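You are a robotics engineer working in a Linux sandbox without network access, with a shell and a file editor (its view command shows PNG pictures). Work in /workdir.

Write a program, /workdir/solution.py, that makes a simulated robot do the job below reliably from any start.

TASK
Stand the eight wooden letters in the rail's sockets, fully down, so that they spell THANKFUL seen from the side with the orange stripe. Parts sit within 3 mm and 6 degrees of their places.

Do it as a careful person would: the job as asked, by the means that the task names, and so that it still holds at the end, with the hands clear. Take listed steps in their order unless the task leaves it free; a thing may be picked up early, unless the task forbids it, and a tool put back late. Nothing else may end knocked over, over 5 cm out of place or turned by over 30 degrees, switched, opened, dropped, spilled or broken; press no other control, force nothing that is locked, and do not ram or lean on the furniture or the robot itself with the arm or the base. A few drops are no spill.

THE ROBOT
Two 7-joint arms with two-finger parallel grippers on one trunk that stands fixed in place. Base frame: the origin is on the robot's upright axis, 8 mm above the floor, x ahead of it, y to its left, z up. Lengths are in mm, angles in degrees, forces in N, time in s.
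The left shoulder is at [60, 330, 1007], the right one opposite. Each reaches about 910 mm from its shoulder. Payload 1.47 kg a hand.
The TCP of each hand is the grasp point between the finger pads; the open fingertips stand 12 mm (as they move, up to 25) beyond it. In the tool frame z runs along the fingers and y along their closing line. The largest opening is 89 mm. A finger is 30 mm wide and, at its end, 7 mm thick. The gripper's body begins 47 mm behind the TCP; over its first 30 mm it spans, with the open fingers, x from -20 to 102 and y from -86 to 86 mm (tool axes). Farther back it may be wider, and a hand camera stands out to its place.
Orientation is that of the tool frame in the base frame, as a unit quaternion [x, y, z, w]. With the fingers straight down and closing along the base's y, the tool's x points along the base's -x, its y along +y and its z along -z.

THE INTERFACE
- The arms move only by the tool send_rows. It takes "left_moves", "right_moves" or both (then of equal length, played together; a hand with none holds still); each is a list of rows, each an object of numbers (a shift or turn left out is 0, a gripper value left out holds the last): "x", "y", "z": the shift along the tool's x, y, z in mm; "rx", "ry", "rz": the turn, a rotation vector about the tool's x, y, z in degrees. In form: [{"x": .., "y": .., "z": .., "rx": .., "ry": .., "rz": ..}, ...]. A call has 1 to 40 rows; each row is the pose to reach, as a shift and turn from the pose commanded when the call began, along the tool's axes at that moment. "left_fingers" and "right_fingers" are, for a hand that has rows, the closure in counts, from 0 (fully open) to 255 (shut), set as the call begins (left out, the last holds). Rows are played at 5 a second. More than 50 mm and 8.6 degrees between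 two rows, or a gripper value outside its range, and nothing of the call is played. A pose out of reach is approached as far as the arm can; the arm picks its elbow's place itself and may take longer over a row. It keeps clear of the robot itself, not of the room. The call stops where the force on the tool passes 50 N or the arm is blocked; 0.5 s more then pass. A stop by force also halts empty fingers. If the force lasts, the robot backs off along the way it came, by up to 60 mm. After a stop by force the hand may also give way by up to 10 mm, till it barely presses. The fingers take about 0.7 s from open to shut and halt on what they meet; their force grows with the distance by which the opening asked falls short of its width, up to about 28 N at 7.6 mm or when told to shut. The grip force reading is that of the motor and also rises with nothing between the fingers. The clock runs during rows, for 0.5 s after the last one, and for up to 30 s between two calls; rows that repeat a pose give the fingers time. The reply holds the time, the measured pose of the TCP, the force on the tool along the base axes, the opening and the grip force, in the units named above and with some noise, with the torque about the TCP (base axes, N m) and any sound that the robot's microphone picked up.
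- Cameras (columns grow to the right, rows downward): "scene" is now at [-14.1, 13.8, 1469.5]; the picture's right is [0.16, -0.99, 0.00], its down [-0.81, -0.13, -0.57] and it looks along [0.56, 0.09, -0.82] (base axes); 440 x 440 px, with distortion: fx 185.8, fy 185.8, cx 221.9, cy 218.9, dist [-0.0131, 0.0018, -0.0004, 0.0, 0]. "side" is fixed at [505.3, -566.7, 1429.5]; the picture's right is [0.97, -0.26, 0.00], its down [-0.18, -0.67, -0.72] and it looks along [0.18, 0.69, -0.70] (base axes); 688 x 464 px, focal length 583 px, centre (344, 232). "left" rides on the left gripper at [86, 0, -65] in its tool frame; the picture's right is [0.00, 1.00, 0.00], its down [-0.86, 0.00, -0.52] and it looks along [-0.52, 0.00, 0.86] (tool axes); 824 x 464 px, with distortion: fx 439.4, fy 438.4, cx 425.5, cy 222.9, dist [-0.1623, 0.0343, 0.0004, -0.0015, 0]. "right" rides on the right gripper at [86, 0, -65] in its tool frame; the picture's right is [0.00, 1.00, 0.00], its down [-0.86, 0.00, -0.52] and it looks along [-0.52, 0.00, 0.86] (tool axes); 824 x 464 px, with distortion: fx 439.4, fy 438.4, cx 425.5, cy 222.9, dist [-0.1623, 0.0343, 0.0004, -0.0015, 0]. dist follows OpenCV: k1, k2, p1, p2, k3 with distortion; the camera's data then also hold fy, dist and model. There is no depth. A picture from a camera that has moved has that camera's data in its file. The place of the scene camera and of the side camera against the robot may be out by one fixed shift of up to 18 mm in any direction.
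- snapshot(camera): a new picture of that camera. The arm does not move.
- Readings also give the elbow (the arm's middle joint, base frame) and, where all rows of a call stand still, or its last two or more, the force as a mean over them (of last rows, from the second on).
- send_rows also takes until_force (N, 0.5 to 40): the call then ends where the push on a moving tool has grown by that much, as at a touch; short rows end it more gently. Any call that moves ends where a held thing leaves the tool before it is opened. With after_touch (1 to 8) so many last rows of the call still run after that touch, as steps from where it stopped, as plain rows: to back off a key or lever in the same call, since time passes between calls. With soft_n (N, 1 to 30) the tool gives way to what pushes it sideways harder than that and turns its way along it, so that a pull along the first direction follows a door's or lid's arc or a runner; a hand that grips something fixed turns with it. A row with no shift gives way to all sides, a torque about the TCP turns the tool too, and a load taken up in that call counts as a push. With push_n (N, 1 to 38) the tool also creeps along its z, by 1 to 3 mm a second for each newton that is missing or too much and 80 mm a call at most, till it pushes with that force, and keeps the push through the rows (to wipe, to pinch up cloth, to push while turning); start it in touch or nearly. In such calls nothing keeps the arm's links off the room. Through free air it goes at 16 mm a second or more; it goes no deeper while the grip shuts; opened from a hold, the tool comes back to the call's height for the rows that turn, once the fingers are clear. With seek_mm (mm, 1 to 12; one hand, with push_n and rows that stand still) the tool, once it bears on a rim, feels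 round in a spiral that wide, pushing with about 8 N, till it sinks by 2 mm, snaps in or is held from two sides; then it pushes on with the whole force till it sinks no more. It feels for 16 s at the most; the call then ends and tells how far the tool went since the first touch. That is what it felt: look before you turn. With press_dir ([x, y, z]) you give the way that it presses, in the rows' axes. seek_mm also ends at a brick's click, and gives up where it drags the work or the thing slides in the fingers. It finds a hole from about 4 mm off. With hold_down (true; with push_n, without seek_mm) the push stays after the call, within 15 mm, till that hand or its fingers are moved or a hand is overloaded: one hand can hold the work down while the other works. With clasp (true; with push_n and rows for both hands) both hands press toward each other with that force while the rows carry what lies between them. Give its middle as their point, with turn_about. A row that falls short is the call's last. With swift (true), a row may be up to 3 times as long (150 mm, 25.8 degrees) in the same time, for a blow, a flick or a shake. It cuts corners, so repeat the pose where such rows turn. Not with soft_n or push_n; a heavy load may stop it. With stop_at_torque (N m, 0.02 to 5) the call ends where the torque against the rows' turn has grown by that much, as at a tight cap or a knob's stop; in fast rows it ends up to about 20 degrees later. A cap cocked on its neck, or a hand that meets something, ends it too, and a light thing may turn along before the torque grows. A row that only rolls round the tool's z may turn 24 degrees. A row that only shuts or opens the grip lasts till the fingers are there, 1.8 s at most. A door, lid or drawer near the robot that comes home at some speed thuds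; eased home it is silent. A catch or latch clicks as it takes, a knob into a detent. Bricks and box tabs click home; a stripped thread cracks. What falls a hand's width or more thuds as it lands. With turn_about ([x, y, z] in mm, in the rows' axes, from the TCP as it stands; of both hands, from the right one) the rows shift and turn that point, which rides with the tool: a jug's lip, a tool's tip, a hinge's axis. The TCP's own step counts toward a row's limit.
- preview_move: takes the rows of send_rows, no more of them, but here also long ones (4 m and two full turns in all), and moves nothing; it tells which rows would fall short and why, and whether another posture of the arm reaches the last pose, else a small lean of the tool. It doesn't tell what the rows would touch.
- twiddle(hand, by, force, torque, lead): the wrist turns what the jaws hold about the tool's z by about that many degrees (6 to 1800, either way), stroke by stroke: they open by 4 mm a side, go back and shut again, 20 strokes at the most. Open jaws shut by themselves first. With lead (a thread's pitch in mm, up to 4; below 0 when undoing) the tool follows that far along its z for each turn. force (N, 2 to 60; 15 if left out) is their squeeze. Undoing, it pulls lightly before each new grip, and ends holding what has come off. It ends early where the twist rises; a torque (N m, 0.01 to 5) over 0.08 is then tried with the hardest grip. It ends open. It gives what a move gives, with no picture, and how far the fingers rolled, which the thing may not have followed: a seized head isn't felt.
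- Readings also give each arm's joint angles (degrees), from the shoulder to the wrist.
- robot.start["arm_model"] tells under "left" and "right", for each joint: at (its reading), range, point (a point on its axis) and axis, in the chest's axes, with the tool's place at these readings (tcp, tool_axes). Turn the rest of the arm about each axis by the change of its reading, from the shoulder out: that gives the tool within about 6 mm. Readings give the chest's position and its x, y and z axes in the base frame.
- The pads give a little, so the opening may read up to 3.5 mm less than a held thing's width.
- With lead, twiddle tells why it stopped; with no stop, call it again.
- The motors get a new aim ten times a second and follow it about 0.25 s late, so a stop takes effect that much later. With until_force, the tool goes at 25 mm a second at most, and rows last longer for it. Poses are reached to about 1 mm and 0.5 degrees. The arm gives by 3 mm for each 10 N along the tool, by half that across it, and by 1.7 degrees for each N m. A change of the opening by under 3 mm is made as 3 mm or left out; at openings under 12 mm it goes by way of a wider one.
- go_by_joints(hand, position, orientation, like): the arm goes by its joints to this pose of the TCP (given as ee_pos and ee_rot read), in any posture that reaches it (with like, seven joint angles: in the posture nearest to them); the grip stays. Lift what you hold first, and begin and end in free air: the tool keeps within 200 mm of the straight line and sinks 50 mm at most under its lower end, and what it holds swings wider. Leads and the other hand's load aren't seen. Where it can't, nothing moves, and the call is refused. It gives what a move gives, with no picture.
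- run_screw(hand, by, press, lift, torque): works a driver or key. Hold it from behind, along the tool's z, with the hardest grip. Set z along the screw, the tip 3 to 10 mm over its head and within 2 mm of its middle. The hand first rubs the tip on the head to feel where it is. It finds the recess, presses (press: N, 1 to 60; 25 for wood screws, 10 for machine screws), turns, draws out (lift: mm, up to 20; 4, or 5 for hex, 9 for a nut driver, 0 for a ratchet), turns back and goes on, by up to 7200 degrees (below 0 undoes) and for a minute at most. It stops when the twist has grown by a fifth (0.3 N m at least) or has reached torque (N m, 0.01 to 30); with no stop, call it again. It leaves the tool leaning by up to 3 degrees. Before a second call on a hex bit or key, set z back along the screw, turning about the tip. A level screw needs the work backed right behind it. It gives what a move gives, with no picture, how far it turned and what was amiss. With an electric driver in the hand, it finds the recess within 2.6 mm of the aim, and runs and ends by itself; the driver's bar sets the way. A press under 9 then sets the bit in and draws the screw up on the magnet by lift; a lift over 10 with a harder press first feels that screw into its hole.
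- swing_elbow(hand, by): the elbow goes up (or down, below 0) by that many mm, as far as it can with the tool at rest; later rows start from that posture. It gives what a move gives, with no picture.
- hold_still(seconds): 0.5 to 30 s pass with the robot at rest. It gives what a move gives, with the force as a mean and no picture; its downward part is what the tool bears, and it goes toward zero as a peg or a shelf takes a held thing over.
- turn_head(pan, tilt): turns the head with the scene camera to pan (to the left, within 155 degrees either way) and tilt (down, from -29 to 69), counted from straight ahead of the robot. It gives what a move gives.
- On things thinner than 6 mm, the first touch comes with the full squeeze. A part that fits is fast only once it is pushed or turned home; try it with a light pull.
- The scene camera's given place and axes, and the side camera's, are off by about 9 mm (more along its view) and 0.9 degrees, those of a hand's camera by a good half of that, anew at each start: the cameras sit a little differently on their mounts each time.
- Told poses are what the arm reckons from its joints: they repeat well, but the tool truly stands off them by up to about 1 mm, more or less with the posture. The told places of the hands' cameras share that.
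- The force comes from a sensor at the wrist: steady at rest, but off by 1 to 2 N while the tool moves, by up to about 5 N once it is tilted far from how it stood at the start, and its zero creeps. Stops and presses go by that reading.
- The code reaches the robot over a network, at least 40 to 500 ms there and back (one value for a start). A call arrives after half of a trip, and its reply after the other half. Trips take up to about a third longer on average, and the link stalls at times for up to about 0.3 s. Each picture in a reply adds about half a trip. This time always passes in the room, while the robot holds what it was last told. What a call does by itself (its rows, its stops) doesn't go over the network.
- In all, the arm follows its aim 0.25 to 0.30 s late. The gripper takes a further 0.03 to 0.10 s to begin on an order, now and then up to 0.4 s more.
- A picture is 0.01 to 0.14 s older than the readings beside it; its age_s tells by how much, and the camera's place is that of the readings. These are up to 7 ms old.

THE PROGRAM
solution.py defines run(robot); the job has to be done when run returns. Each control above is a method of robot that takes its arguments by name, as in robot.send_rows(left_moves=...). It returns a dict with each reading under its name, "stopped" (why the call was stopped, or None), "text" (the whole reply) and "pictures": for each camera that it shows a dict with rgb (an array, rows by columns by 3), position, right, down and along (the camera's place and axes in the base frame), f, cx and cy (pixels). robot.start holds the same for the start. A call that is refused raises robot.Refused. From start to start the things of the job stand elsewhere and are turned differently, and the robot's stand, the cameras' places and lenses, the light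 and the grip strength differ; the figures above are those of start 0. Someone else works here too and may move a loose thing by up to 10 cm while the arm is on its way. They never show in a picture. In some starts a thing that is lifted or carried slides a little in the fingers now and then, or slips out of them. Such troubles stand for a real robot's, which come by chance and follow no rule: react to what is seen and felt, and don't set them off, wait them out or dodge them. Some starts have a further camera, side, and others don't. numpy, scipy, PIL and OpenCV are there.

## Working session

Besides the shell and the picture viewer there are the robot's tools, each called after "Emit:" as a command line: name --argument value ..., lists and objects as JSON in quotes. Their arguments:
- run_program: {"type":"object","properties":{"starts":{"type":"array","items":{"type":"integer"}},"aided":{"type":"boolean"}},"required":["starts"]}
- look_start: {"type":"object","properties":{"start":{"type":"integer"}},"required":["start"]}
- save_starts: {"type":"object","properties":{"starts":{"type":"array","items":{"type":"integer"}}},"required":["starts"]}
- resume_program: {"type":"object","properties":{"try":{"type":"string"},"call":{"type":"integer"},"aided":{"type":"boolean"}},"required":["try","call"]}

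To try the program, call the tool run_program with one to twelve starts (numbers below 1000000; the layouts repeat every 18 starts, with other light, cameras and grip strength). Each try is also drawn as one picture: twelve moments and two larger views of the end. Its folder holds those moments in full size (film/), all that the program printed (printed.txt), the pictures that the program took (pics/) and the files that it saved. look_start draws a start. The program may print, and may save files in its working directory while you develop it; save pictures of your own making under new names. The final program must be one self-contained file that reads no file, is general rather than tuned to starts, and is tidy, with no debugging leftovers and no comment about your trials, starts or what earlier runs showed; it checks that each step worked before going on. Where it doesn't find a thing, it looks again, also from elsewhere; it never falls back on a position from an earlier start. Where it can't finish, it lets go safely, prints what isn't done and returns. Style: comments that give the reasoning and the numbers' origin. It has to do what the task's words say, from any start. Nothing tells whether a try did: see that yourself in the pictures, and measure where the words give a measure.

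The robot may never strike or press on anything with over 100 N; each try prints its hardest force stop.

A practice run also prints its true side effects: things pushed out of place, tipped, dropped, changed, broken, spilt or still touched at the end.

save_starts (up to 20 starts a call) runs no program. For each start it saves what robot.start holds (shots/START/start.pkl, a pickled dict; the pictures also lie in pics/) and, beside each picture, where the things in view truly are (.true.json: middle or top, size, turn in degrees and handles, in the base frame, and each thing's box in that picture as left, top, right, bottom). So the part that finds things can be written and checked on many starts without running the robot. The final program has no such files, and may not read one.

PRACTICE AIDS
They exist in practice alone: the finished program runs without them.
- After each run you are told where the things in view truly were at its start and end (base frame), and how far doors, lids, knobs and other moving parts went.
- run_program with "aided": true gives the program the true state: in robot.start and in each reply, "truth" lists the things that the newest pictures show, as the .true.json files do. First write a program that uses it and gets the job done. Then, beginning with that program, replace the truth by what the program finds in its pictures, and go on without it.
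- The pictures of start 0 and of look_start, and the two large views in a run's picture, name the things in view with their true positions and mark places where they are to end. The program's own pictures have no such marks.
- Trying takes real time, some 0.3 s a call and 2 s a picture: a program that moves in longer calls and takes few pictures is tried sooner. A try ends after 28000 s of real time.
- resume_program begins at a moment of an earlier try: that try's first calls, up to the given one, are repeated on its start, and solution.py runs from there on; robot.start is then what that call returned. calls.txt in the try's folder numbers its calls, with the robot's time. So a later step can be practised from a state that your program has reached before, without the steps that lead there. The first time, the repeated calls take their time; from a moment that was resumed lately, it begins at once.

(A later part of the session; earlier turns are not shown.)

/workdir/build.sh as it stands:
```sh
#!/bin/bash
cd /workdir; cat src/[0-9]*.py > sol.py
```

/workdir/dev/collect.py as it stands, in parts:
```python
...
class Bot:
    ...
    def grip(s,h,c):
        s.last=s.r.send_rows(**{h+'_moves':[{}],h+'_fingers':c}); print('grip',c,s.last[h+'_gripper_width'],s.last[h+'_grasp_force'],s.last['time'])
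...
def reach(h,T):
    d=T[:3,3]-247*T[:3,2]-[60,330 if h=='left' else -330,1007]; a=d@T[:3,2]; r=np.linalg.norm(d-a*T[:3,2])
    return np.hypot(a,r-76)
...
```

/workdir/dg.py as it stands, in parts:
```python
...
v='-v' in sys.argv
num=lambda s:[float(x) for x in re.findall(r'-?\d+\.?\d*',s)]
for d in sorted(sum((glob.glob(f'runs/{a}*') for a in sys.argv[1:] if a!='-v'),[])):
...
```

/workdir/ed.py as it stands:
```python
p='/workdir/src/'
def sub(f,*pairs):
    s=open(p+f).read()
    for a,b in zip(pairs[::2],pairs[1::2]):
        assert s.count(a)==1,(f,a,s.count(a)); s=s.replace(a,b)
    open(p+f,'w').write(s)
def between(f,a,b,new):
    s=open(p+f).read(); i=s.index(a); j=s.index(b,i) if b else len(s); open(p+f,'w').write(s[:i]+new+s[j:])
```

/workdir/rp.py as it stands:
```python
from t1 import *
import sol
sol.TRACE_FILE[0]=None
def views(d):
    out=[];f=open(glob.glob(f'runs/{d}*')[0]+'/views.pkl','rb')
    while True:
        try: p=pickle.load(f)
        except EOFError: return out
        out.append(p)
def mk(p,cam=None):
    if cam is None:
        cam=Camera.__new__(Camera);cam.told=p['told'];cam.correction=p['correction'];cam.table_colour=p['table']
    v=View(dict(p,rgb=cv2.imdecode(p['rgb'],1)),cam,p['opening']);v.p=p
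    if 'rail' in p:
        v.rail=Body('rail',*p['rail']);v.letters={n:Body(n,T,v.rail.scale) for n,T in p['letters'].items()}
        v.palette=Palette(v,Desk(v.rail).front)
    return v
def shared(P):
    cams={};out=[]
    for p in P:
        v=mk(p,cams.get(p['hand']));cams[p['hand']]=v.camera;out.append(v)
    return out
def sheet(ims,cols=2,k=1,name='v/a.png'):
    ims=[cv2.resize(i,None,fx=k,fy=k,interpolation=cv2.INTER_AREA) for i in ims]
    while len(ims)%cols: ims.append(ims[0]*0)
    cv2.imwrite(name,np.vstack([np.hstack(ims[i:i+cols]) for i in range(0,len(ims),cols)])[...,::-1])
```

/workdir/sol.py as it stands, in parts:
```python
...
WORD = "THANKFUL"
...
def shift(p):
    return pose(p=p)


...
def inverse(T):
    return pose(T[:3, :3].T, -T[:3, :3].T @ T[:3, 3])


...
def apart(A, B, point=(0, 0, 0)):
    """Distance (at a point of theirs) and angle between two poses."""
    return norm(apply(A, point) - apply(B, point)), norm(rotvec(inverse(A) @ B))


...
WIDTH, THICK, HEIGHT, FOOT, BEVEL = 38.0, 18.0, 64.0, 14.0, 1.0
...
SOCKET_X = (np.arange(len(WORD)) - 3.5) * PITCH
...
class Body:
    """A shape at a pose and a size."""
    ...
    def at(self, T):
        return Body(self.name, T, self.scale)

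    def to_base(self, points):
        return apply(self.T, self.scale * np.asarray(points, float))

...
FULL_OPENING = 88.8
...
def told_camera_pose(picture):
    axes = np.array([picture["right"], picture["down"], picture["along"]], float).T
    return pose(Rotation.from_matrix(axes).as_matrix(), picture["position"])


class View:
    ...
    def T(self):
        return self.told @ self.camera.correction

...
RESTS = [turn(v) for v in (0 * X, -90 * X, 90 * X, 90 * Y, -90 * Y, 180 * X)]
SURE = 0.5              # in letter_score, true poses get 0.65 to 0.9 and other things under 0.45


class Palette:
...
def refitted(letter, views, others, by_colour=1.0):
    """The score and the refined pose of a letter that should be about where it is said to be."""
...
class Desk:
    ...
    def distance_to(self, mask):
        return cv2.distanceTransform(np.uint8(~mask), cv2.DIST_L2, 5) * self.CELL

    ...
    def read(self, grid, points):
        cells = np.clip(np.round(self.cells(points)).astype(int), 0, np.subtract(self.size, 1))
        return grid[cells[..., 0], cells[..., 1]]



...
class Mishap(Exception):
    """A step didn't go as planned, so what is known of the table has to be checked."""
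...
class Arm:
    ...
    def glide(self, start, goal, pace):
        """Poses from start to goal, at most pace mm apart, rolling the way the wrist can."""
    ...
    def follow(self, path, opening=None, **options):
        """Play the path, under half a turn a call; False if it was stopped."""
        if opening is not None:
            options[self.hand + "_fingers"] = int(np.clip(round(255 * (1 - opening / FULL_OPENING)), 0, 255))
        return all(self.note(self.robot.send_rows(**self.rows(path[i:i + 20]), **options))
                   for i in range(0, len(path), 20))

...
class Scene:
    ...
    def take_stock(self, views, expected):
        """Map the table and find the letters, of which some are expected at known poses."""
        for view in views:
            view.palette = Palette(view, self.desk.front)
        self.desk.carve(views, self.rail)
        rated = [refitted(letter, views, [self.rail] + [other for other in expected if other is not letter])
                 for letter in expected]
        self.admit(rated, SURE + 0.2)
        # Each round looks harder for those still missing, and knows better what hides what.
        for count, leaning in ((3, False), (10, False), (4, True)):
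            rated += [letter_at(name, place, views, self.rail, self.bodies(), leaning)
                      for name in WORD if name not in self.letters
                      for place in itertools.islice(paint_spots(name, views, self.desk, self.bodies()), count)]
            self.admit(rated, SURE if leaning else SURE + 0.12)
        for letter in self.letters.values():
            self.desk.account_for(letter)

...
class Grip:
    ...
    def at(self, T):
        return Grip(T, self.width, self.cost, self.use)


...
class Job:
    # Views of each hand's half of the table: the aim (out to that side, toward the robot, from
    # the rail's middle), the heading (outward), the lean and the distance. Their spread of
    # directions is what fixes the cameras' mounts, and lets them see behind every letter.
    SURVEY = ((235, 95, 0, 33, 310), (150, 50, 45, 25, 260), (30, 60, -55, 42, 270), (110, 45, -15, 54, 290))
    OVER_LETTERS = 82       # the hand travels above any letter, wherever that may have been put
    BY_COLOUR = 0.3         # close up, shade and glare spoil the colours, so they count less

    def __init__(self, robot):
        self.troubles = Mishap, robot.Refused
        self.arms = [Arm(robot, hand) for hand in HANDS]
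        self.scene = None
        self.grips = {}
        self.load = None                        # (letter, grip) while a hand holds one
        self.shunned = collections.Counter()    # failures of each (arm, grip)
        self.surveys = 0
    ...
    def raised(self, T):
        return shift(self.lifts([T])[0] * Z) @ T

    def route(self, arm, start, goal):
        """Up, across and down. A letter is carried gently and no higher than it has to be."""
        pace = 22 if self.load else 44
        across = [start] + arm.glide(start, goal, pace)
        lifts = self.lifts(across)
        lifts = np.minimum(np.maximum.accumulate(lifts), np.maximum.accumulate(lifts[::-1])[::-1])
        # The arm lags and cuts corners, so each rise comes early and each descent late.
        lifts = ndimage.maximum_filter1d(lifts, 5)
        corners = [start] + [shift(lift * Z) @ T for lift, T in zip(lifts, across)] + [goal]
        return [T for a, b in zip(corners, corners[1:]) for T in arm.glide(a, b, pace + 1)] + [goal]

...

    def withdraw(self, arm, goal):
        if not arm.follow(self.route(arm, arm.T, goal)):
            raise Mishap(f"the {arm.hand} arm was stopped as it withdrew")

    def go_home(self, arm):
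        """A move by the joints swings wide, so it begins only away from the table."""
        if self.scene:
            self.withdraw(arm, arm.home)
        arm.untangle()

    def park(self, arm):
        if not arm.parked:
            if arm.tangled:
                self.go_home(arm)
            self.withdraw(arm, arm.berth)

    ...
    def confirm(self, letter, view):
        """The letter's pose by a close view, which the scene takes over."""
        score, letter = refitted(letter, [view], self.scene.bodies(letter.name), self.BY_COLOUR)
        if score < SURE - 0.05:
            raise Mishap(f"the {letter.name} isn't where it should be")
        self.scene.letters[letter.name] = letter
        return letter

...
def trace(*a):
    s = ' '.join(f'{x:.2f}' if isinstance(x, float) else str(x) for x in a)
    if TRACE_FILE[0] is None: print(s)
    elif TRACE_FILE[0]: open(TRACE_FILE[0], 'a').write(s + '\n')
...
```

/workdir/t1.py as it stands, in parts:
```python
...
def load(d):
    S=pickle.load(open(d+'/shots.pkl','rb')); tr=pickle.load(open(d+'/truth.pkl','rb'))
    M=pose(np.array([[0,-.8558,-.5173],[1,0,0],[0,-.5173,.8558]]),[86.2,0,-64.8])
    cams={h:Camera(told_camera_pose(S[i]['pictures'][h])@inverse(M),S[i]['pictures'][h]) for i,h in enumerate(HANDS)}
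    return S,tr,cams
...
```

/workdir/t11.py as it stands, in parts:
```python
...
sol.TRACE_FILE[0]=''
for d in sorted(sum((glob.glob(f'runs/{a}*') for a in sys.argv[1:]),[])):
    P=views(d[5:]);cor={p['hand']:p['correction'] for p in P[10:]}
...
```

```bash
cd /workdir && python - <<'E'
from ed import *
sub('30_letters.py','''other things under 0.45
''','''other things under 0.45
BY_COLOUR = 0.3         # where a letter is expected anyway, shade and glare on its paint count less
''')
s=open(p+'70_job.py').read().replace('self.BY_COLOUR','BY_COLOUR').replace('''    BY_COLOUR = 0.3         # close up, shade and glare spoil the colours, so they count less
''','');open(p+'70_job.py','w').write(s)
sub('60_plan.py','''        rated = [refitted(letter, views, [self.rail] + [other for other in expected if other is not letter])
                 for letter in expected]
''','''        bodies = [self.rail] + expected
        rated = [refitted(letter, views, [body for body in bodies if body is not letter], BY_COLOUR)
                 for letter in expected]
''')
between('70_job.py','    def route','    def withdraw','''    def route(self, arm, start, goal, bow=0):
        """Up, across (bowed toward the rail by so many mm) and down. A letter is carried
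        gently and no higher than it has to be."""
        pace = 22 if self.load else 44
        across = [start] + arm.glide(start, goal, pace)
        bows = bow * np.sqrt(1 - np.linspace(-1, 1, len(across)) ** 2)
        across = [shift(aside * self.scene.desk.T[:3, 1]) @ T for aside, T in zip(bows, across)]
        lifts = self.lifts(across)
        lifts = np.minimum(np.maximum.accumulate(lifts), np.maximum.accumulate(lifts[::-1])[::-1])
        # The arm lags and cuts corners, so each rise comes early and each descent late,
        # and the first corner gets a row of its own.
        lifts = ndimage.maximum_filter1d(lifts, 3 if self.load else 5)
        across = [shift(lift * Z) @ T for lift, T in zip(lifts, across)]
        corners = [start, across[0], *across, goal]
        return [T for a, b in zip(corners, corners[1:]) for T in arm.glide(a, b, pace + 4)] + [goal]

    def exposure(self, path):
        """The risk that a letter which slips out on this path goes over the table's edge or
        behind the rail. It tumbles about as far as its middle falls, plus half its length."""
        desk, (letter, grip) = self.scene.desk, self.load
        places = np.array([letter.at(T @ inverse(grip.T)).centre for T in path])
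        room = desk.read(desk.distance_to(~desk.on_table | (desk.local[..., 1] > 10)), places)
        return (0.03 + np.maximum(1 - room / (places[:, 2] - desk.level + HEIGHT / 2), 0) ** 2).sum()

    def travel(self, arm, goal):
        """Go to the goal, or as near above it as is free; False if it is out of reach."""
        for other in self.arms:
            if other is not arm:
                self.park(other)
        goal = self.raised(goal)
        paths = [self.route(arm, arm.T, goal)]
        if self.load and apart(arm.T, goal)[0] > 80:
            paths += [self.route(arm, arm.T, goal, bow) for bow in (-75, -50, -25, 25, 50)]
            trace('  exposure', np.array([self.exposure(p) for p in paths]))  #DEV
            paths.sort(key=self.exposure)
        path = next(filter(arm.can_follow, paths), None)
        if not self.load and (arm.tangled or not path):
            self.go_home(arm)
            path = next(filter(arm.can_follow, [self.route(arm, arm.T, goal)]), None)
        if path and not arm.follow(path, None if self.load else FULL_OPENING):
            raise Mishap(f"the {self.load[0].name} slipped out of the fingers" if self.load and arm.opening < 5
                         else f"the {arm.hand} arm was stopped on its way")
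        return bool(path)

''')
E
./build.sh && cp sol.py solution.py
```

```text
(no output)
```

Emit:
run_program --starts '[108,111,113,114,116,119]'

```text
start 108: the program ran to its end; ended at 748 s after 405 calls; force stops 0; side effects: none; picture: runs/016_start108/film.png
truly, at the start (base frame, mm): letter rail middle [782.0, 63.0, 741.0], turned -76.0 degrees; wooden letter middle [710.0, -249.0, 758.0], turned -153.0 degrees; wooden letter middle [675.0, 170.0, 736.0], turned -76.0 degrees; wooden letter middle [695.0, -150.0, 758.0], turned 132.0 degrees; wooden letter middle [610.0, 241.0, 758.0], turned 10.0 degrees; wooden letter middle [652.0, 72.0, 758.0], turned -55.0 degrees; wooden letter middle [727.0, -63.0, 758.0], turned -18.0 degrees; wooden letter middle [682.0, 302.0, 758.0], turned 175.0 degrees; wooden letter middle [671.0, 13.0, 736.0], turned -88.0 degrees; small wooden pumpkin middle [734.0, -342.0, 742.0], turned -115.0 degrees
truly, at the end (base frame, mm): letter rail middle [783.0, 63.0, 741.0], turned -76.0 degrees; wooden letter middle [746.0, 215.0, 771.0], turned 103.0 degrees; wooden letter middle [756.0, 171.0, 771.0], turned -76.0 degrees; wooden letter middle [767.0, 128.0, 771.0], turned 104.0 degrees; wooden letter middle [778.0, 84.0, 771.0], turned -76.0 degrees; wooden letter middle [788.0, 41.0, 771.0], turned -76.0 degrees; wooden letter middle [799.0, -2.0, 771.0], turned -76.0 degrees; wooden letter middle [809.0, -46.0, 771.0], turned 104.0 degrees; wooden letter middle [820.0, -90.0, 771.0], turned -77.0 degrees; wooden leaf middle [540.0, 751.0, 754.0], turned 40.0 degrees; small wooden pumpkin middle [734.0, -342.0, 742.0], turned -115.0 degrees; wooden leaf middle [607.0, 748.0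, 754.0], turned 120.0 degrees
Looking again: the fingers didn't close on the H as they should.
Done: THANKFUL stands in the rail.

start 111: the program ran to its end; ended at 994 s after 517 calls; force stops 0; side effects: none; picture: runs/016_start111/film.png
truly, at the start (base frame, mm): letter rail middle [721.0, -63.0, 758.0], turned -97.0 degrees; wooden letter middle [597.0, -201.0, 777.0], turned 43.0 degrees; wooden letter middle [608.0, 66.0, 753.0], turned -83.0 degrees; wooden letter middle [677.0, -349.0, 777.0], turned -126.0 degrees; wooden letter middle [602.0, 152.0, 777.0], turned 95.0 degrees; wooden letter middle [631.0, -31.0, 777.0], turned -23.0 degrees; wooden letter middle [564.0, -298.0, 777.0], turned -160.0 degrees; wooden letter middle [576.0, 228.0, 777.0], turned 100.0 degrees; wooden letter middle [602.0, -119.0, 753.0], turned -97.0 degrees; small wooden pumpkin middle [587.0, -440.0, 759.0], turned -128.0 degrees
truly, at the end (base frame, mm): letter rail middle [721.0, -67.0, 758.0], turned -97.0 degrees; wooden letter middle [741.0, 102.0, 792.0], turned 83.0 degrees; wooden letter middle [736.0, 54.0, 792.0], turned -96.0 degrees; wooden letter middle [729.0, 6.0, 792.0], turned -97.0 degrees; wooden letter middle [724.0, -43.0, 792.0], turned -97.0 degrees; wooden letter middle [718.0, -92.0, 792.0], turned -97.0 degrees; wooden letter middle [712.0, -140.0, 792.0], turned -97.0 degrees; wooden letter middle [705.0, -188.0, 792.0], turned 83.0 degrees; wooden letter middle [700.0, -236.0, 792.0], turned -97.0 degrees; small wooden pumpkin middle [587.0, -440.0, 759.0], turned -128.0 degrees; large wooden pumpkin middle [686.0, -454.0, 766.0], turned -38.0 degrees; concrete plinth middle [660.0, -593.0, 835.0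], turned -93.0 degrees; wooden leaf middle [643.0, 669.0, 771.0], turned 27.0 degrees; leaf topper middle [574.0, -716.0, 748.0], turned -63.0 degrees; rinse jar middle [539.0, 783.0, 812.0], turned -3.0 degrees; wooden leaf middle [708.0, 651.0, 771.0], turned 107.0 degrees
Looking again: the N slipped out of the fingers.
Looking again: the fingers didn't close on the H as they should.
Looking again: the A slipped out of the fingers.
Done: THANKFUL stands in the rail.

start 113: the program ran to its end; ended at 1005 s after 488 calls; force stops 0; side effects: none; picture: runs/016_start113/film.png
truly, at the start (base frame, mm): letter rail middle [737.0, -136.0, 746.0], turned 84.0 degrees; wooden letter middle [569.0, -213.0, 765.0], turned -154.0 degrees; wooden letter middle [661.0, -2.0, 741.0], turned -118.0 degrees; wooden letter middle [602.0, -274.0, 765.0], turned 117.0 degrees; wooden letter middle [683.0, 72.0, 765.0], turned -128.0 degrees; wooden letter middle [592.0, 140.0, 765.0], turned 18.0 degrees; wooden letter middle [594.0, -364.0, 765.0], turned -69.0 degrees; wooden letter middle [716.0, 168.0, 765.0], turned -125.0 degrees; wooden letter middle [646.0, -150.0, 741.0], turned -105.0 degrees; rinse jar middle [627.0, 757.0, 799.0], turned -7.0 degrees; wooden leaf middle [722.0, 634.0, 758.0], turned 23.0 degrees; hammer middle [446.0, 820.0, 765.0], turned -69.0 degrees; paint bottle cap middle [632.0, 912.0, 841.0], turned -65.0 degrees; wooden leaf middle [785.0, 611.0, 758.0], turned 103.0 degrees; wooden leaf middle [778.0, 683.0, 758.0], turned -27.0 degrees; paint bottle middle [632.0, 912.0, 801.0], turned -65.0 degrees
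truly, at the end (base frame, mm): letter rail middle [737.0, -142.0, 746.0], turned 84.0 degrees; wooden letter middle [719.0, -314.0, 780.0], turned -97.0 degrees; wooden letter middle [724.0, -265.0, 780.0], turned -96.0 degrees; wooden letter middle [730.0, -215.0, 780.0], turned -96.0 degrees; wooden letter middle [735.0, -166.0, 780.0], turned 84.0 degrees; wooden letter middle [740.0, -118.0, 780.0], turned 83.0 degrees; wooden letter middle [746.0, -68.0, 780.0], turned 84.0 degrees; wooden letter middle [751.0, -19.0, 780.0], turned -96.0 degrees; wooden letter middle [756.0, 31.0, 780.0], turned 83.0 degrees; small wooden pumpkin middle [576.0, -466.0, 748.0], turned -132.0 degrees; large wooden pumpkin middle [674.0, -488.0, 754.0], turned -42.0 degrees; concrete plinth middle [636.0, -625.0, 822.0], turned -97.0 degrees; leaf topper middle [541.0, -741.0, 735.0], turned -67.0 degrees; rinse jar middle [627.0, 757.0, 799.0], turned -7.0 degrees; wooden leaf middle [722.0, 634.0, 758.0], turned 23.0 degrees
Looking again: the K slipped out of the fingers.
Looking again: the U slipped out of the fingers.
Done: THANKFUL stands in the rail.

start 114: the program ran to its end; ended at 1025 s after 548 calls; force stops 0; side effects: none; picture: runs/016_start114/film.png
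truly, at the start (base frame, mm): letter rail middle [747.0, 73.0, 747.0], turned -78.0 degrees; wooden letter middle [579.0, -38.0, 766.0], turned 58.0 degrees; wooden letter middle [595.0, 168.0, 742.0], turned -52.0 degrees; wooden letter middle [678.0, -12.0, 766.0], turned 67.0 degrees; wooden letter middle [565.0, 234.0, 766.0], turned -17.0 degrees; wooden letter middle [570.0, 30.0, 766.0], turned 134.0 degrees; wooden letter middle [688.0, -217.0, 766.0], turned 71.0 degrees; wooden letter middle [593.0, 364.0, 766.0], turned -174.0 degrees; wooden letter middle [638.0, 82.0, 742.0], turned -112.0 degrees; thread spool middle [777.0, 364.0, 757.0], turned 9.0 degrees; thread spool middle [826.0, 380.0, 757.0], turned 9.0 degrees
truly, at the end (base frame, mm): letter rail middle [744.0, 63.0, 747.0], turned -79.0 degrees; wooden letter middle [713.0, 232.0, 781.0], turned 101.0 degrees; wooden letter middle [722.0, 183.0, 781.0], turned -79.0 degrees; wooden letter middle [731.0, 135.0, 781.0], turned 100.0 degrees; wooden letter middle [739.0, 86.0, 781.0], turned -79.0 degrees; wooden letter middle [749.0, 38.0, 781.0], turned -80.0 degrees; wooden letter middle [758.0, -11.0, 781.0], turned -79.0 degrees; wooden letter middle [767.0, -59.0, 781.0], turned -80.0 degrees; wooden letter middle [776.0, -108.0, 781.0], turned -80.0 degrees; small wooden pumpkin middle [687.0, -286.0, 750.0], turned -116.0 degrees; leaf topper middle [730.0, -560.0, 736.0], turned -51.0 degrees
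Looking again: the K isn't where it should be.
Looking again: the K slipped out of the fingers.
Looking again: the fingers didn't close on the K as they should.
Looking again: the H slipped out of the fingers.
Done: THANKFUL stands in the rail.

start 116: the program ran to its end; ended at 890 s after 461 calls; force stops 0; side effects: none; picture: runs/016_start116/film.png
truly, at the start (base frame, mm): letter rail middle [720.0, -78.0, 750.0], turned -100.0 degrees; wooden letter middle [529.0, -291.0, 769.0], turned -165.0 degrees; wooden letter middle [610.0, 20.0, 745.0], turned -107.0 degrees; wooden letter middle [615.0, -271.0, 769.0], turned -167.0 degrees; wooden letter middle [614.0, 130.0, 769.0], turned -71.0 degrees; wooden letter middle [640.0, -55.0, 769.0], turned 2.0 degrees; wooden letter middle [492.0, -351.0, 769.0], turned -74.0 degrees; wooden letter middle [675.0, 179.0, 769.0], turned 117.0 degrees; wooden letter middle [581.0, -200.0, 745.0], turned -116.0 degrees; small wooden pumpkin middle [539.0, -458.0, 751.0], turned -135.0 degrees; large wooden pumpkin middle [636.0, -485.0, 756.0], turned -45.0 degrees; thread spool middle [744.0, -385.0, 761.0], turned -10.0 degrees; thread spool middle [795.0, -386.0, 761.0], turned -10.0 degrees; concrete plinth middle [593.0, -620.0, 823.0], turned -100.0 degrees; thread spool middle [843.0, -402.0, 761.0], turned -10.0 degrees
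truly, at the end (base frame, mm): letter rail middle [720.0, -90.0, 750.0], turned -101.0 degrees; wooden letter middle [754.0, 80.0, 783.0], turned -101.0 degrees; wooden letter middle [743.0, 31.0, 783.0], turned -101.0 degrees; wooden letter middle [735.0, -17.0, 783.0], turned -101.0 degrees; wooden letter middle [725.0, -65.0, 783.0], turned -101.0 degrees; wooden letter middle [716.0, -114.0, 783.0], turned -101.0 degrees; wooden letter middle [706.0, -162.0, 783.0], turned -101.0 degrees; wooden letter middle [697.0, -210.0, 783.0], turned 79.0 degrees; wooden letter middle [687.0, -258.0, 783.0], turned -101.0 degrees; small wooden pumpkin middle [539.0, -458.0, 751.0], turned -135.0 degrees; large wooden pumpkin middle [636.0, -485.0, 756.0], turned -45.0 degrees; concrete plinth middle [593.0, -620.0, 823.0], turned -100.0 degrees; leaf topper middle [493.0, -731.0, 739.0], turned -70.0 degrees; thread spool middle [744.0, -385.0, 761.0], turned -10.0 degrees; rinse jar middle [642.0, 761.0, 803.0], turned -10.0 degrees
Looking again: the K isn't where it should be.
Looking again: the L slipped out of the fingers.
Done: THANKFUL stands in the rail.

start 119: the program ran to its end; ended at 1077 s after 569 calls; force stops 0; side effects: none; picture: runs/016_start119/film.png
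truly, at the start (base frame, mm): letter rail middle [767.0, -86.0, 749.0], turned -97.0 degrees; wooden letter middle [623.0, -318.0, 767.0], turned -51.0 degrees; wooden letter middle [658.0, -3.0, 744.0], turned -92.0 degrees; wooden letter middle [693.0, -291.0, 767.0], turned -90.0 degrees; wooden letter middle [680.0, 66.0, 767.0], turned 136.0 degrees; wooden letter middle [655.0, -59.0, 767.0], turned -95.0 degrees; wooden letter middle [647.0, -203.0, 767.0], turned -135.0 degrees; wooden letter middle [595.0, 19.0, 767.0], turned 99.0 degrees; wooden letter middle [643.0, -138.0, 744.0], turned -92.0 degrees; small wooden pumpkin middle [655.0, -478.0, 751.0], turned -125.0 degrees
truly, at the end (base frame, mm): letter rail middle [791.0, -88.0, 749.0], turned -98.0 degrees; wooden letter middle [813.0, 71.0, 780.0], turned 81.0 degrees; wooden letter middle [807.0, 26.0, 780.0], turned -98.0 degrees; wooden letter middle [801.0, -20.0, 780.0], turned 82.0 degrees; wooden letter middle [794.0, -65.0, 780.0], turned -98.0 degrees; wooden letter middle [788.0, -110.0, 780.0], turned -98.0 degrees; wooden letter middle [782.0, -156.0, 780.0], turned -98.0 degrees; wooden letter middle [776.0, -201.0, 780.0], turned 82.0 degrees; wooden letter middle [770.0, -247.0, 780.0], turned -98.0 degrees; small wooden pumpkin middle [655.0, -478.0, 751.0], turned -125.0 degrees; rinse jar middle [558.0, 742.0, 803.0], turned 0.0 degrees; wooden leaf middle [666.0, 632.0, 762.0], turned -150.0 degrees; large wooden pumpkin middle [755.0, -488.0, 759.0], turned -35.0 degrees; wooden leaf middle [732.0, 617.0, 762.0], turned 110.0 degrees
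Looking again: the A isn't where it should be.
Looking again: the L slipped out of the fingers.
Looking again: the N slipped out of the fingers.
Done: THANKFUL stands in the rail.
```

```bash
cd /workdir; python dg.py 016 | cut -c1-200; for d in runs/016*; do echo $d; grep -B2 "left the tool" $d/log.txt | grep -v -- -- | sed -E 's/ \[-?[0-9.]+, .*\] (stopped in row [0-9]+)?.*/ \1/; s/ +/ /g' | paste - - - ; done
```

```text
== 016_start108 15 steps 68 pictures
  #28 H l W90t ~0.84/0.5 !MISHAP the fingers didn't close on the H as they should
  #52 L r W31f* ~0.73/1.0 h0.43,0.43(-0.1,-0.1,0.7;0) r0.89/0.4 p-1.2 r0.90/0.5 ~0.81/0.2
== 016_start111 16 steps 87 pictures
  #13 U r W25f* ~0.76/1.2 h0.65,0.65(-0.7,-0.4,0.8;1) r0.89/0.3 p12.2 p-1.3 r0.83/0.9 ~0.75/0.8
  #16 N l T10a ~0.84/0.7 !MISHAP the N slipped out of the fingers
  #32 H r W90t ~0.83/0.6 h0.12,0.69(-0.5,-0.5,14.4;-0) d-0.2 ~0.85/1.2
  #35 H l W54t ~0.86/1.4 !MISHAP the fingers didn't close on the H as they should
  #44 F r T10a* ~0.83/0.9 h0.79,0.78(-0.5,-0.6,-0.0;-0) r0.84/0.8 p13.3 p-0.4 r0.80/0.5 ~0.85/0.9
  #62 H l W18f* ~0.76/1.1 h0.76,0.76(-1.0,-0.3,0.8;-0) r0.85/0.4 p12.4 p-0.7 r0.77/1.4 ~0.78/0.7
  #65 T l W18a* pv ~0.81/0.9 h0.87,0.87(-1.7,-0.3,0.3;0) r0.84/0.4 p12.2 p-1.1 P-0.1 r0.64/1.7 ~0.84/1.0
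  #68 A r W25a* ~0.73/1.1 !MISHAP the A slipped out of the fingers
== 016_start113 17 steps 79 pictures
  #10 T r T0a* ~0.87/0.8 h0.77,0.77(0.1,0.2,0.1;0) r0.83/0.7 p13.0 p-0.2 r0.90/2.8 ~0.82/0.8
  #13 A r T10a* ~0.81/0.4 h0.75,0.75(0.1,0.6,0.5;-0) r0.89/0.5 p12.7 p-0.3 r0.89/0.3 ~0.82/0.8
  #25 K l W31a* ~0.77/1.2 !MISHAP the K slipped out of the fingers
  #49 K r T18a* ~0.74/0.7 h0.71,0.71(0.4,0.3,0.8;0) r0.89/0.5 p11.8 p-1.3 r0.93/3.6 ~0.77/0.6
  #61 U r T31a* ~0.77/1.6 !MISHAP the U slipped out of the fingers
== 016_start114 15 steps 94 pictures
  #10 N l T18a* ~0.85/0.9 h0.27,0.60(-14.9,-0.3,12.5;2) r0.84/0.4 p-0.1 r0.85/0.1 ~0.76/1.0
  #16 T l W25a* ~0.86/0.5 h0.81,0.81(-1.4,0.1,1.5;1) r0.88/0.5 p11.9 p-1.7 P0.4 r0.83/3.6 ~0.81/0.7
  #25 K l W18a* ~0.80/0.6 h0.73,0.73(-1.7,0.1,1.4;0) r0.87/1.3 p10.0 p1.9 P0.8 r0.29/6.0 ~0.16/1.7 !MISHAP the K isn't where it should be
  #36 K l T10a ~0.77/2.1 !MISHAP the K slipped out of the fingers
  #45 K l W25a* ~0.68/1.1 !MISHAP the fingers didn't close on the K as they should
  #57 H l W105t ~0.85/0.9 !MISHAP the H slipped out of the fingers
  #84 U l W36a* ~0.75/0.7 h0.63,0.65(-0.9,0.2,2.6;-1) r0.83/0.9 p6.7 P0.2 r0.75/0.2 ~0.79/0.7
== 016_start116 15 steps 77 pictures
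  #10 F r W10f* ~0.87/1.1 h0.79,0.80(-1.5,0.2,3.0;1) r0.87/0.5 p-0.0 r0.81/0.5 ~0.89/0.5
  #13 T l W25f* ~0.87/1.0 h0.78,0.78(-1.0,0.5,1.0;1) r0.91/0.3 p11.2 p-2.0 r0.88/3.6 ~0.83/0.9
  #19 A r T18a* ~0.84/0.3 h0.37,0.59(-4.6,-0.1,19.4;-3) r0.84/0.1 p1.7 r0.83/0.3 ~0.80/0.8
  #22 K r T0a* ~0.10/3.6 !MISHAP the K isn't where it should be
  #31 U r W31a* ~0.84/1.2 h0.57,0.57(-2.0,-0.1,2.0;1) r0.89/0.5 p13.5 p-0.2 P0.5 r0.82/3.1 ~0.78/0.4
  #43 L r W54t ~0.72/0.2 !MISHAP the L slipped out of the fingers
  #58 L r T0a* ~0.54/0.7 h0.72,0.67(0.1,0.1,-1.0;-0) r0.82/0.8 p13.1 p-0.4 r0.76/1.1 ~0.52/0.3
  #67 H r T31a* ~0.69/0.7 h0.51,0.51(-0.6,0.0,0.2;0) r0.79/1.2 p5.2 p4.8 r0.63/4.3 ~0.78/0.4
  #77 rail again 0.90 0.90 [720.07 -89.68 735.47] -101.23 N87 K83 U83 H82 A82 T80 F78 L52
== 016_start119 19 steps 96 pictures
  #19 A r W25f* ~0.80/0.2 h0.22,0.35(-0.4,0.3,1.0;-0) r0.89/0.3 p17.6 p7.3 r0.13/2.7 ~0.11/0.7 !MISHAP the A isn't where it should be
  #30 T r T10a ~0.88/0.8 h0.78,0.79(-0.3,0.2,2.7;1) d0.2 ~0.90/0.3
  #36 L r W90t ~0.73/0.2 h0.16,0.69(0.3,0.2,10.3;-0) d-0.4 ~0.84/0.5
  #39 L r W54t ~0.81/0.1 !MISHAP the L slipped out of the fingers
  #47 L r W90t ~0.78/0.1 h0.43,0.52(-0.3,0.1,3.6;-5) d-0.9 ~0.72/0.4
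  #50 L r W36t ~0.66/0.5 h0.46,0.56(-2.0,0.4,1.6;8) d-1.2 ~0.77/1.4
  #68 N r W25a* ~0.84/1.6 !MISHAP the N slipped out of the fingers
  #76 rail again 0.91 0.91 [790.72 -90.18 735.81] -97.88 H89 K83 U81 F79 T76 N82 A68 L59
  #77 N r W31a* ~0.85/1.4 h0.78,0.79(-1.5,0.3,3.1;-0) r0.89/0.6 p6.4 P0.8 r0.80/0.2 ~0.77/0.3
  #86 H l W31a* ~0.73/1.3 h0.70,0.70(-0.7,0.1,1.6;0) r0.78/0.5 p15.5 p2.3 P0.5 r0.70/2.9 ~0.80/0.8
  #96 rail again 0.87 0.87 [791.02 -87.42 736.02] -97.85 H83 K82 F80 N79 U76 T76 A75 L59
runs/016_start108
runs/016_start111
 l 199.90 [601.4 153.4 813.1] 18.80 	 exposure [0.64 8.65 5.23 1.34 0.57 0.77]	 l 202.10 [630.1 108.9 844.9] 0.00 stopped in row 6
 r 830.70 [ 672.5 -345. 829.4] 16.80 	 exposure [14.84 4.28 5.03 9.29 19.12 23.05]	 r 832.10 [ 672.1 -344.8 865.9] 0.00 stopped in row 3
runs/016_start113
 l 343.60 [589.3 147.4 816.1] 40.00 	 exposure [2.84 9.38 5.55 3.87 3.25 6.68]	 l 346.80 [640. 17.3 852.5] 0.00 stopped in row 9
 r 833.10 [712.5 163.1 797.5] 18.90 	 exposure [ 5.96 4.41 4.48 4.48 9.6 12.32]	 r 835.00 [712.5 162.7 869. ] 0.00 stopped in row 4
runs/016_start114
 l 433.60 [744.3 54.9 822.7] 18.90 	 exposure [ 7.05 5.71 5.38 5.43 9.16 11.2 ]	 l 435.00 [743. 53.9 887.8] 0.00 stopped in row 5
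 l 663.30 [606.7 173.7 762.8] 54.00 	 l 664.70 [606.8 173.7 763. ] 40.00 	 l 666.60 [610. 173.2 777.3] 0.00 stopped in row 7
runs/016_start116
 r 512.50 [ 583.3 -261.1 767. ] 54.10 	 r 514.10 [ 583.3 -261. 767.2] 39.50 	 r 516.40 [ 579.9 -258.1 815.8] 0.00 stopped in row 8
runs/016_start119
 r 420.70 [ 642.5 -123.7 767.6] 50.80 	 r 422.30 [ 642.6 -123.8 767.7] 37.20 	 r 426.10 [ 657.6 -147.2 791.1] 0.00 stopped in row 14
 r 747.70 [657.4 104.1 815.4] 37.20 	 exposure [1.28 1.87 1.28 1.3 1.82 5.03]	 r 749.60 [684.9 51.9 839.9] 0.00 stopped in row 5
```

```bash
cd /workdir && cat t7.py; grep -h "admit H" runs/016_start108/log.txt | head -2;  grep -h -E "admit H|refit H" runs/016_start111/log.txt | sed -n 5,9p | cut -c1-110; grep -h "admit K" runs/016_start116/log.txt | head -2; grep -h -E "admit K|rail again" runs/016_start114/log.txt | head -7; grep -h -E "admit A|rail again" runs/016_start119/log.txt | head -3; python t7.py 016_start119 19 20 21 22
```

```text
from rp import *
P=views(sys.argv[1]);V=[mk(P[int(i)]) for i in sys.argv[2:]]
sheet([draw(v,[v.rail,*v.letters.values()]) for v in V],2,.8 if len(V)<5 else .6)
  admit H 0.89 [674.94 169.35 736.37] [-75.18  59.18 -59.19]
  admit H 0.88 [600.25 217.24 735.93] [-74.84  59.83 -59.82]
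  refit H [0.2  0.26] [606.1   64.4  754.41] [-1.51 -2.04  1.23] 6.25
  refit H [0.16 0.16] [507.03 -21.69 764.22] [0.05 0.15 0.12] 0.06
  refit H [0.14 0.14] [ 502.75 -129.08  764.87] [0.34 0.15 0.76] 0.02
  refit H [0.79 0.79] [606.1   53.65 753.96] [-0.01 -0.05  0.16] 0.02
  admit H 0.79 [606.1   53.65 753.96] [-69.68  68.65 -68.65]
  admit K 0.86 [639.79 -54.46 768.76] [-0.   -0.01  1.42]
  admit K 0.86 [641.19 -21.37 754.61] [-71.43   2.6   -3.82]
  admit K 0.80 [568.45  28.34 765.68] [ -0.01  -0.   134.16]
rail again 0.33 0.80 [743.24  61.42 732.32] -79.66
  admit K 0.73 [747.78  39.97 788.32] [-15.78 -18.76 -78.05]
rail again 0.79 0.79 [743.02  61.47 732.1 ] -79.75
  admit K 0.76 [748.16  44.1  788.51] [-13.04  -9.84 -78.84]
rail again 0.75 0.75 [743.16  61.31 731.71] -79.71
  admit K 0.74 [746.8   41.18 787.45] [ -6.31  -7.48 -79.26]
  admit A 0.75 [ 693.36 -290.32  767.09] [-0.01 -0.   90.35]
rail again 0.14 0.84 [790.72 -90.34 735.72] -97.85
  admit A 0.82 [752.16 -12.2  760.35] [-97.65 -82.22  44.87]
```

View /workdir/v/a.png

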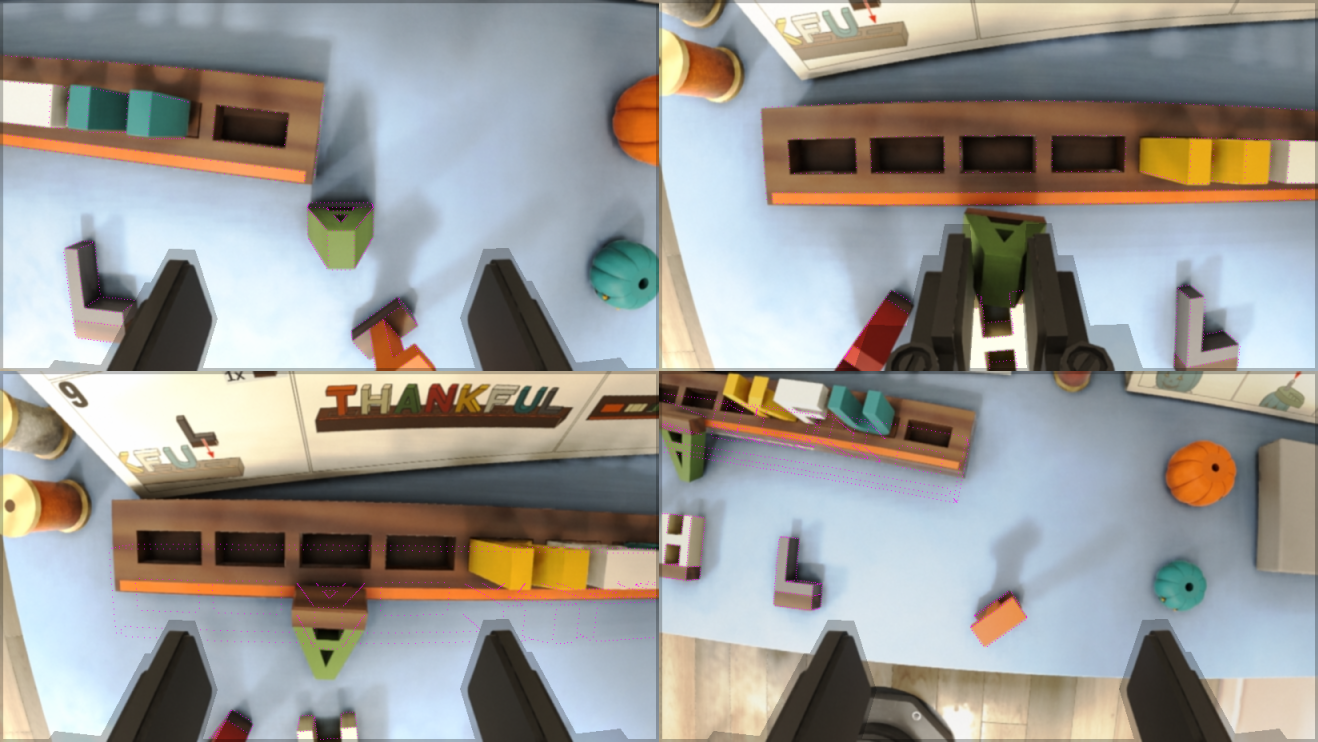

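```bash
cd /workdir && python t7.py 016_start114 25 26 27 36; n=$(grep -n "picture 26" runs/016_start114/log.txt | cut -d: -f1); sed -n "$n,+22p" runs/016_start114/log.txt | sed -E 's/\[[ 0-9-]+\]//; s/ +/ /g' | cut -c1-150
```

```text
 picture 26
 in hand K 0.73 0.73 [-1.71 0.14 1.39] [0.4 0.4 0.04]
 rail 0.87 [-0.13 1.33 -0.04] 0.16
 l 294.90 [747.4 43.5 911.4] 40.00 [-0.6, 0.9, 0.0] 
 l 298.70 [747.6 44.2 852.2] 39.60 [-0.7, 1.0, -0.3] 
 l 301.10 [748.2 44.3 843.2] 39.60 [-1.4, 1.3, 2.6] 
 peck K 0 0 [0.32 0.09 9.99]
 l 317.80 [746.3 44.9 835.1] 38.00 [1.2, 2.5, 4.5] 
 peck K 1 0 [-1.58 0.69 1.89]
 l 319.20 [744.1 42.8 836.7] 38.00 [-0.8, 2.1, -0.8] 
 l 320.60 [744.2 41.5 837.5] 42.40 [-1.0, -0.7, 0.6] 
 l 321.80 [744.8 42.9 851.2] 42.40 [-0.8, 1.0, -0.2] 
 l 322.90 [754.8 45.9 860.3] 25.60 [-0.8, 1.1, -0.2] 
 l 325.90 [756.2 45.8 843.1] 25.60 [-1.4, 0.8, 0.4] stopped in row 12 (left hand): the force on the tool changed by as much as was asked; the commande
 pressed 0.85
 l 327.50 [756.2 45.9 873.9] 25.60 [-0.9, 0.6, 0.0] 
 l 328.90 [756.1 45.8 873.7] 88.80 [-0.8, 0.7, 0.0] 
 picture 27
 rail 0.29 [ 1.09 -5.88 -0.08] 0.43
 refit K [0.12 0.16 0.09 0.12] [750.16 42.5 780.82] [ 0.15 -1.72 0.06] 6.40
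MISHAP the K isn't where it should be
 l 330.10 [756.1 45.8 873.7] 88.80 [-0.6, 0.6, -0.2] 
 l 331.30 [756.1 45.8 873.7] 88.80 [-0.5, 0.5, -0.1] 
```

View /workdir/v/a.png

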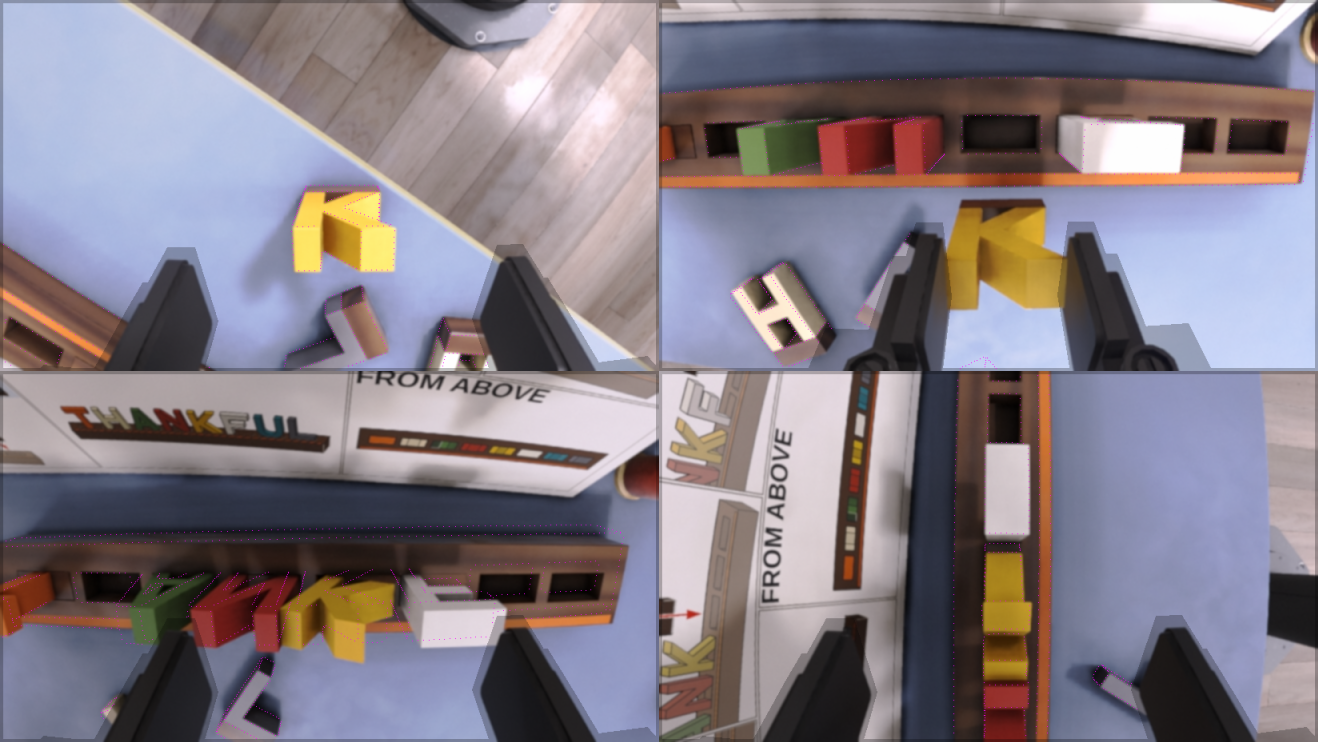

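```bash
cd /workdir && cat > t12.py <<'E'
# aim errors at the socket: tool offset once in, minus the rail's apparent shift; along (lean direction, closing line)
from rp import *
import re
num=lambda s:np.array([float(x) for x in re.findall(r'-?\d+\.?\d*',s)])
rows=[]
for d in sorted(sum((glob.glob(f'runs/{a}*') for a in sys.argv[1:]),[])):
    P=views(d[5:]);ev={}
    for l in open(d+'/log.txt'):
        if l.startswith('  picture'): pic=int(num(l)[0])
        if l.startswith('STEP'): st=l.split()[1:4]
        if l.startswith('  in hand'): h=num(l)
        if l.startswith('  peck'): ev.setdefault(pic,[st,h]).append(num(l)[2:])
    for i,(st,h,*pk) in ev.items():
        if i+2>=len(P): continue
        tool=told_camera_pose(P[i])@inverse(P[i]['told']);v=tool[:3,1];A=np.array([np.cross(Z,v),v])
        s=[Body('rail',*P[j]['rail']).to_base((SOCKET_X[WORD.index(st[0])],0,0)) for j in (i+1,i+2)]
        rows.append((d[14:],i,st,len(pk),A@pk[0],A@pk[-1],A@(s[1]-s[0]),h[2:5]))
pickle.dump(rows,open('v/rows.pkl','wb'))
f=lambda a:' '.join('%5.1f'%x for x in a)
for g in 'TW':
    for r in rows:
        if r[2][2][0]==g and r[3]>1: print(r[0],'%2d'%r[1],'%-10s'%' '.join(r[2]),'first',f(r[4]),'| need',f(r[5]-r[6]),'| rail',f(r[6]),'| h',f(r[7]))
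    ok=np.array([np.r_[r[4],r[6],r[7]] for r in rows if r[2][2][0]==g and r[3]==1]);print(g,len(ok),'ok: tool,rail,h median',f(np.median(ok,0)),'sd',f(ok.std(0)))
E
python t12.py 015 016
```

```text
102 49 H l T10a   first   0.1  -0.4 | need  -0.1   0.3 | rail   4.0  -0.4 | h   0.7   0.3  -0.2
104 13 T r T0a    first   0.1   0.5 | need  -0.3  -0.8 | rail   1.4  -2.5 | h  -0.4  -0.0   8.6
104 34 H r T0a    first   0.5   0.2 | need  -1.1  -0.7 | rail   0.1   0.9 | h  -6.0  -0.2  14.1
104 43 L r T0a    first   0.2   1.2 | need   1.0  -0.6 | rail  -2.1  -2.0 | h  -0.7   0.0  -0.6
105 14 K r T10a   first   0.3   0.0 | need  -0.3   0.8 | rail   0.1   0.4 | h   0.1   0.0  -0.3
105 50 L r T0a    first   0.0   0.0 | need   0.9  -0.9 | rail  -0.5  -2.6 | h   0.5   0.2  -1.2
106 11 A r T0a    first   0.0   0.7 | need   0.1   0.1 | rail   1.0   0.0 | h  -0.5   0.2  -0.3
106 52 H r T0a    first   0.3   0.2 | need  -3.3   0.3 | rail   0.4   0.1 | h   0.2  -0.1  -0.4
107 44 L r T0a    first   0.7   0.7 | need  -1.6  -0.2 | rail   0.0  -0.6 | h  -0.5  -0.4   0.3
111 45 F r T10a   first  -0.2   0.5 | need  -0.3   0.2 | rail   0.3   0.5 | h  -0.5  -0.6  -0.0
113 11 T r T0a    first   0.2   0.7 | need  -0.8  -0.4 | rail  -2.5  -0.4 | h   0.1   0.2   0.1
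113 14 A r T10a   first   0.1   0.6 | need   0.3   0.2 | rail  -0.1   0.1 | h   0.1   0.6   0.5
113 50 K r T18a   first   0.4   0.2 | need  -0.6  -1.3 | rail  -3.4   1.6 | h   0.4   0.3   0.8
116 59 L r T0a    first  -0.6   0.1 | need  -0.4  -0.3 | rail   1.1   0.2 | h   0.1   0.1  -1.0
116 68 H r T31a   first  -0.1   0.1 | need  -0.0  -0.5 | rail  -4.1   2.8 | h  -0.6   0.0   0.2
T 44 ok: tool,rail,h median   0.1   0.0   0.1   0.1  -0.2   0.0   0.1 sd   0.3   0.4   0.5   0.4   2.4   0.3   3.5
102 58 L r W36f   first   0.2  -0.5 | need  -0.3  -0.2 | rail   0.9  -0.6 | h  -1.3  -0.3   0.7
104 25 U r W0a    first  -0.4   0.1 | need   0.9   0.8 | rail  -0.3   2.6 | h  -0.2   0.1   0.4
105 35 H l W18f   first   0.4  -0.2 | need  -0.6  -0.2 | rail   1.3   0.4 | h  -1.1   0.3   0.2
105 41 T r W25a   first   0.0  -0.1 | need  -1.3   2.1 | rail   0.0   0.0 | h  -0.5   0.1   0.5
111 14 U r W25f   first   0.3   0.1 | need  -0.6  -0.9 | rail  -2.1   0.7 | h  -0.7  -0.4   0.8
111 63 H l W18f   first  -0.1  -0.4 | need  -0.0   0.0 | rail  -1.0   1.3 | h  -1.0  -0.3   0.8
111 66 T l W18a   first   0.6  -0.2 | need  -0.4   0.2 | rail  -0.5   1.7 | h  -1.7  -0.3   0.3
114 17 T l W25a   first  -0.1   0.0 | need   1.3  -0.0 | rail  -2.1   3.3 | h  -1.4   0.1   1.5
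114 26 K l W18a   first   0.3  -0.0 | need  -1.4  -1.0 | rail   0.0   0.0 | h  -1.7   0.1   1.4
116 14 T l W25f   first   0.1   0.2 | need  -0.6   0.6 | rail   1.3   3.4 | h  -1.0   0.5   1.0
116 32 U r W31a   first  -0.0   0.1 | need   3.9  -0.7 | rail  -0.4   3.1 | h  -2.0  -0.1   2.0
119 20 A r W25f   first  -0.1  -0.1 | need  -1.2   2.5 | rail   0.0   0.0 | h  -0.4   0.3   1.0
119 87 H l W31a   first   0.8   0.1 | need   3.2  -0.2 | rail  -0.3  -2.9 | h  -0.7   0.1   1.6
W 26 ok: tool,rail,h median   0.2  -0.0   0.1  -0.0  -0.6   0.2   0.5 sd   0.4   0.3   0.3   0.2   0.4   0.2   1.0
```

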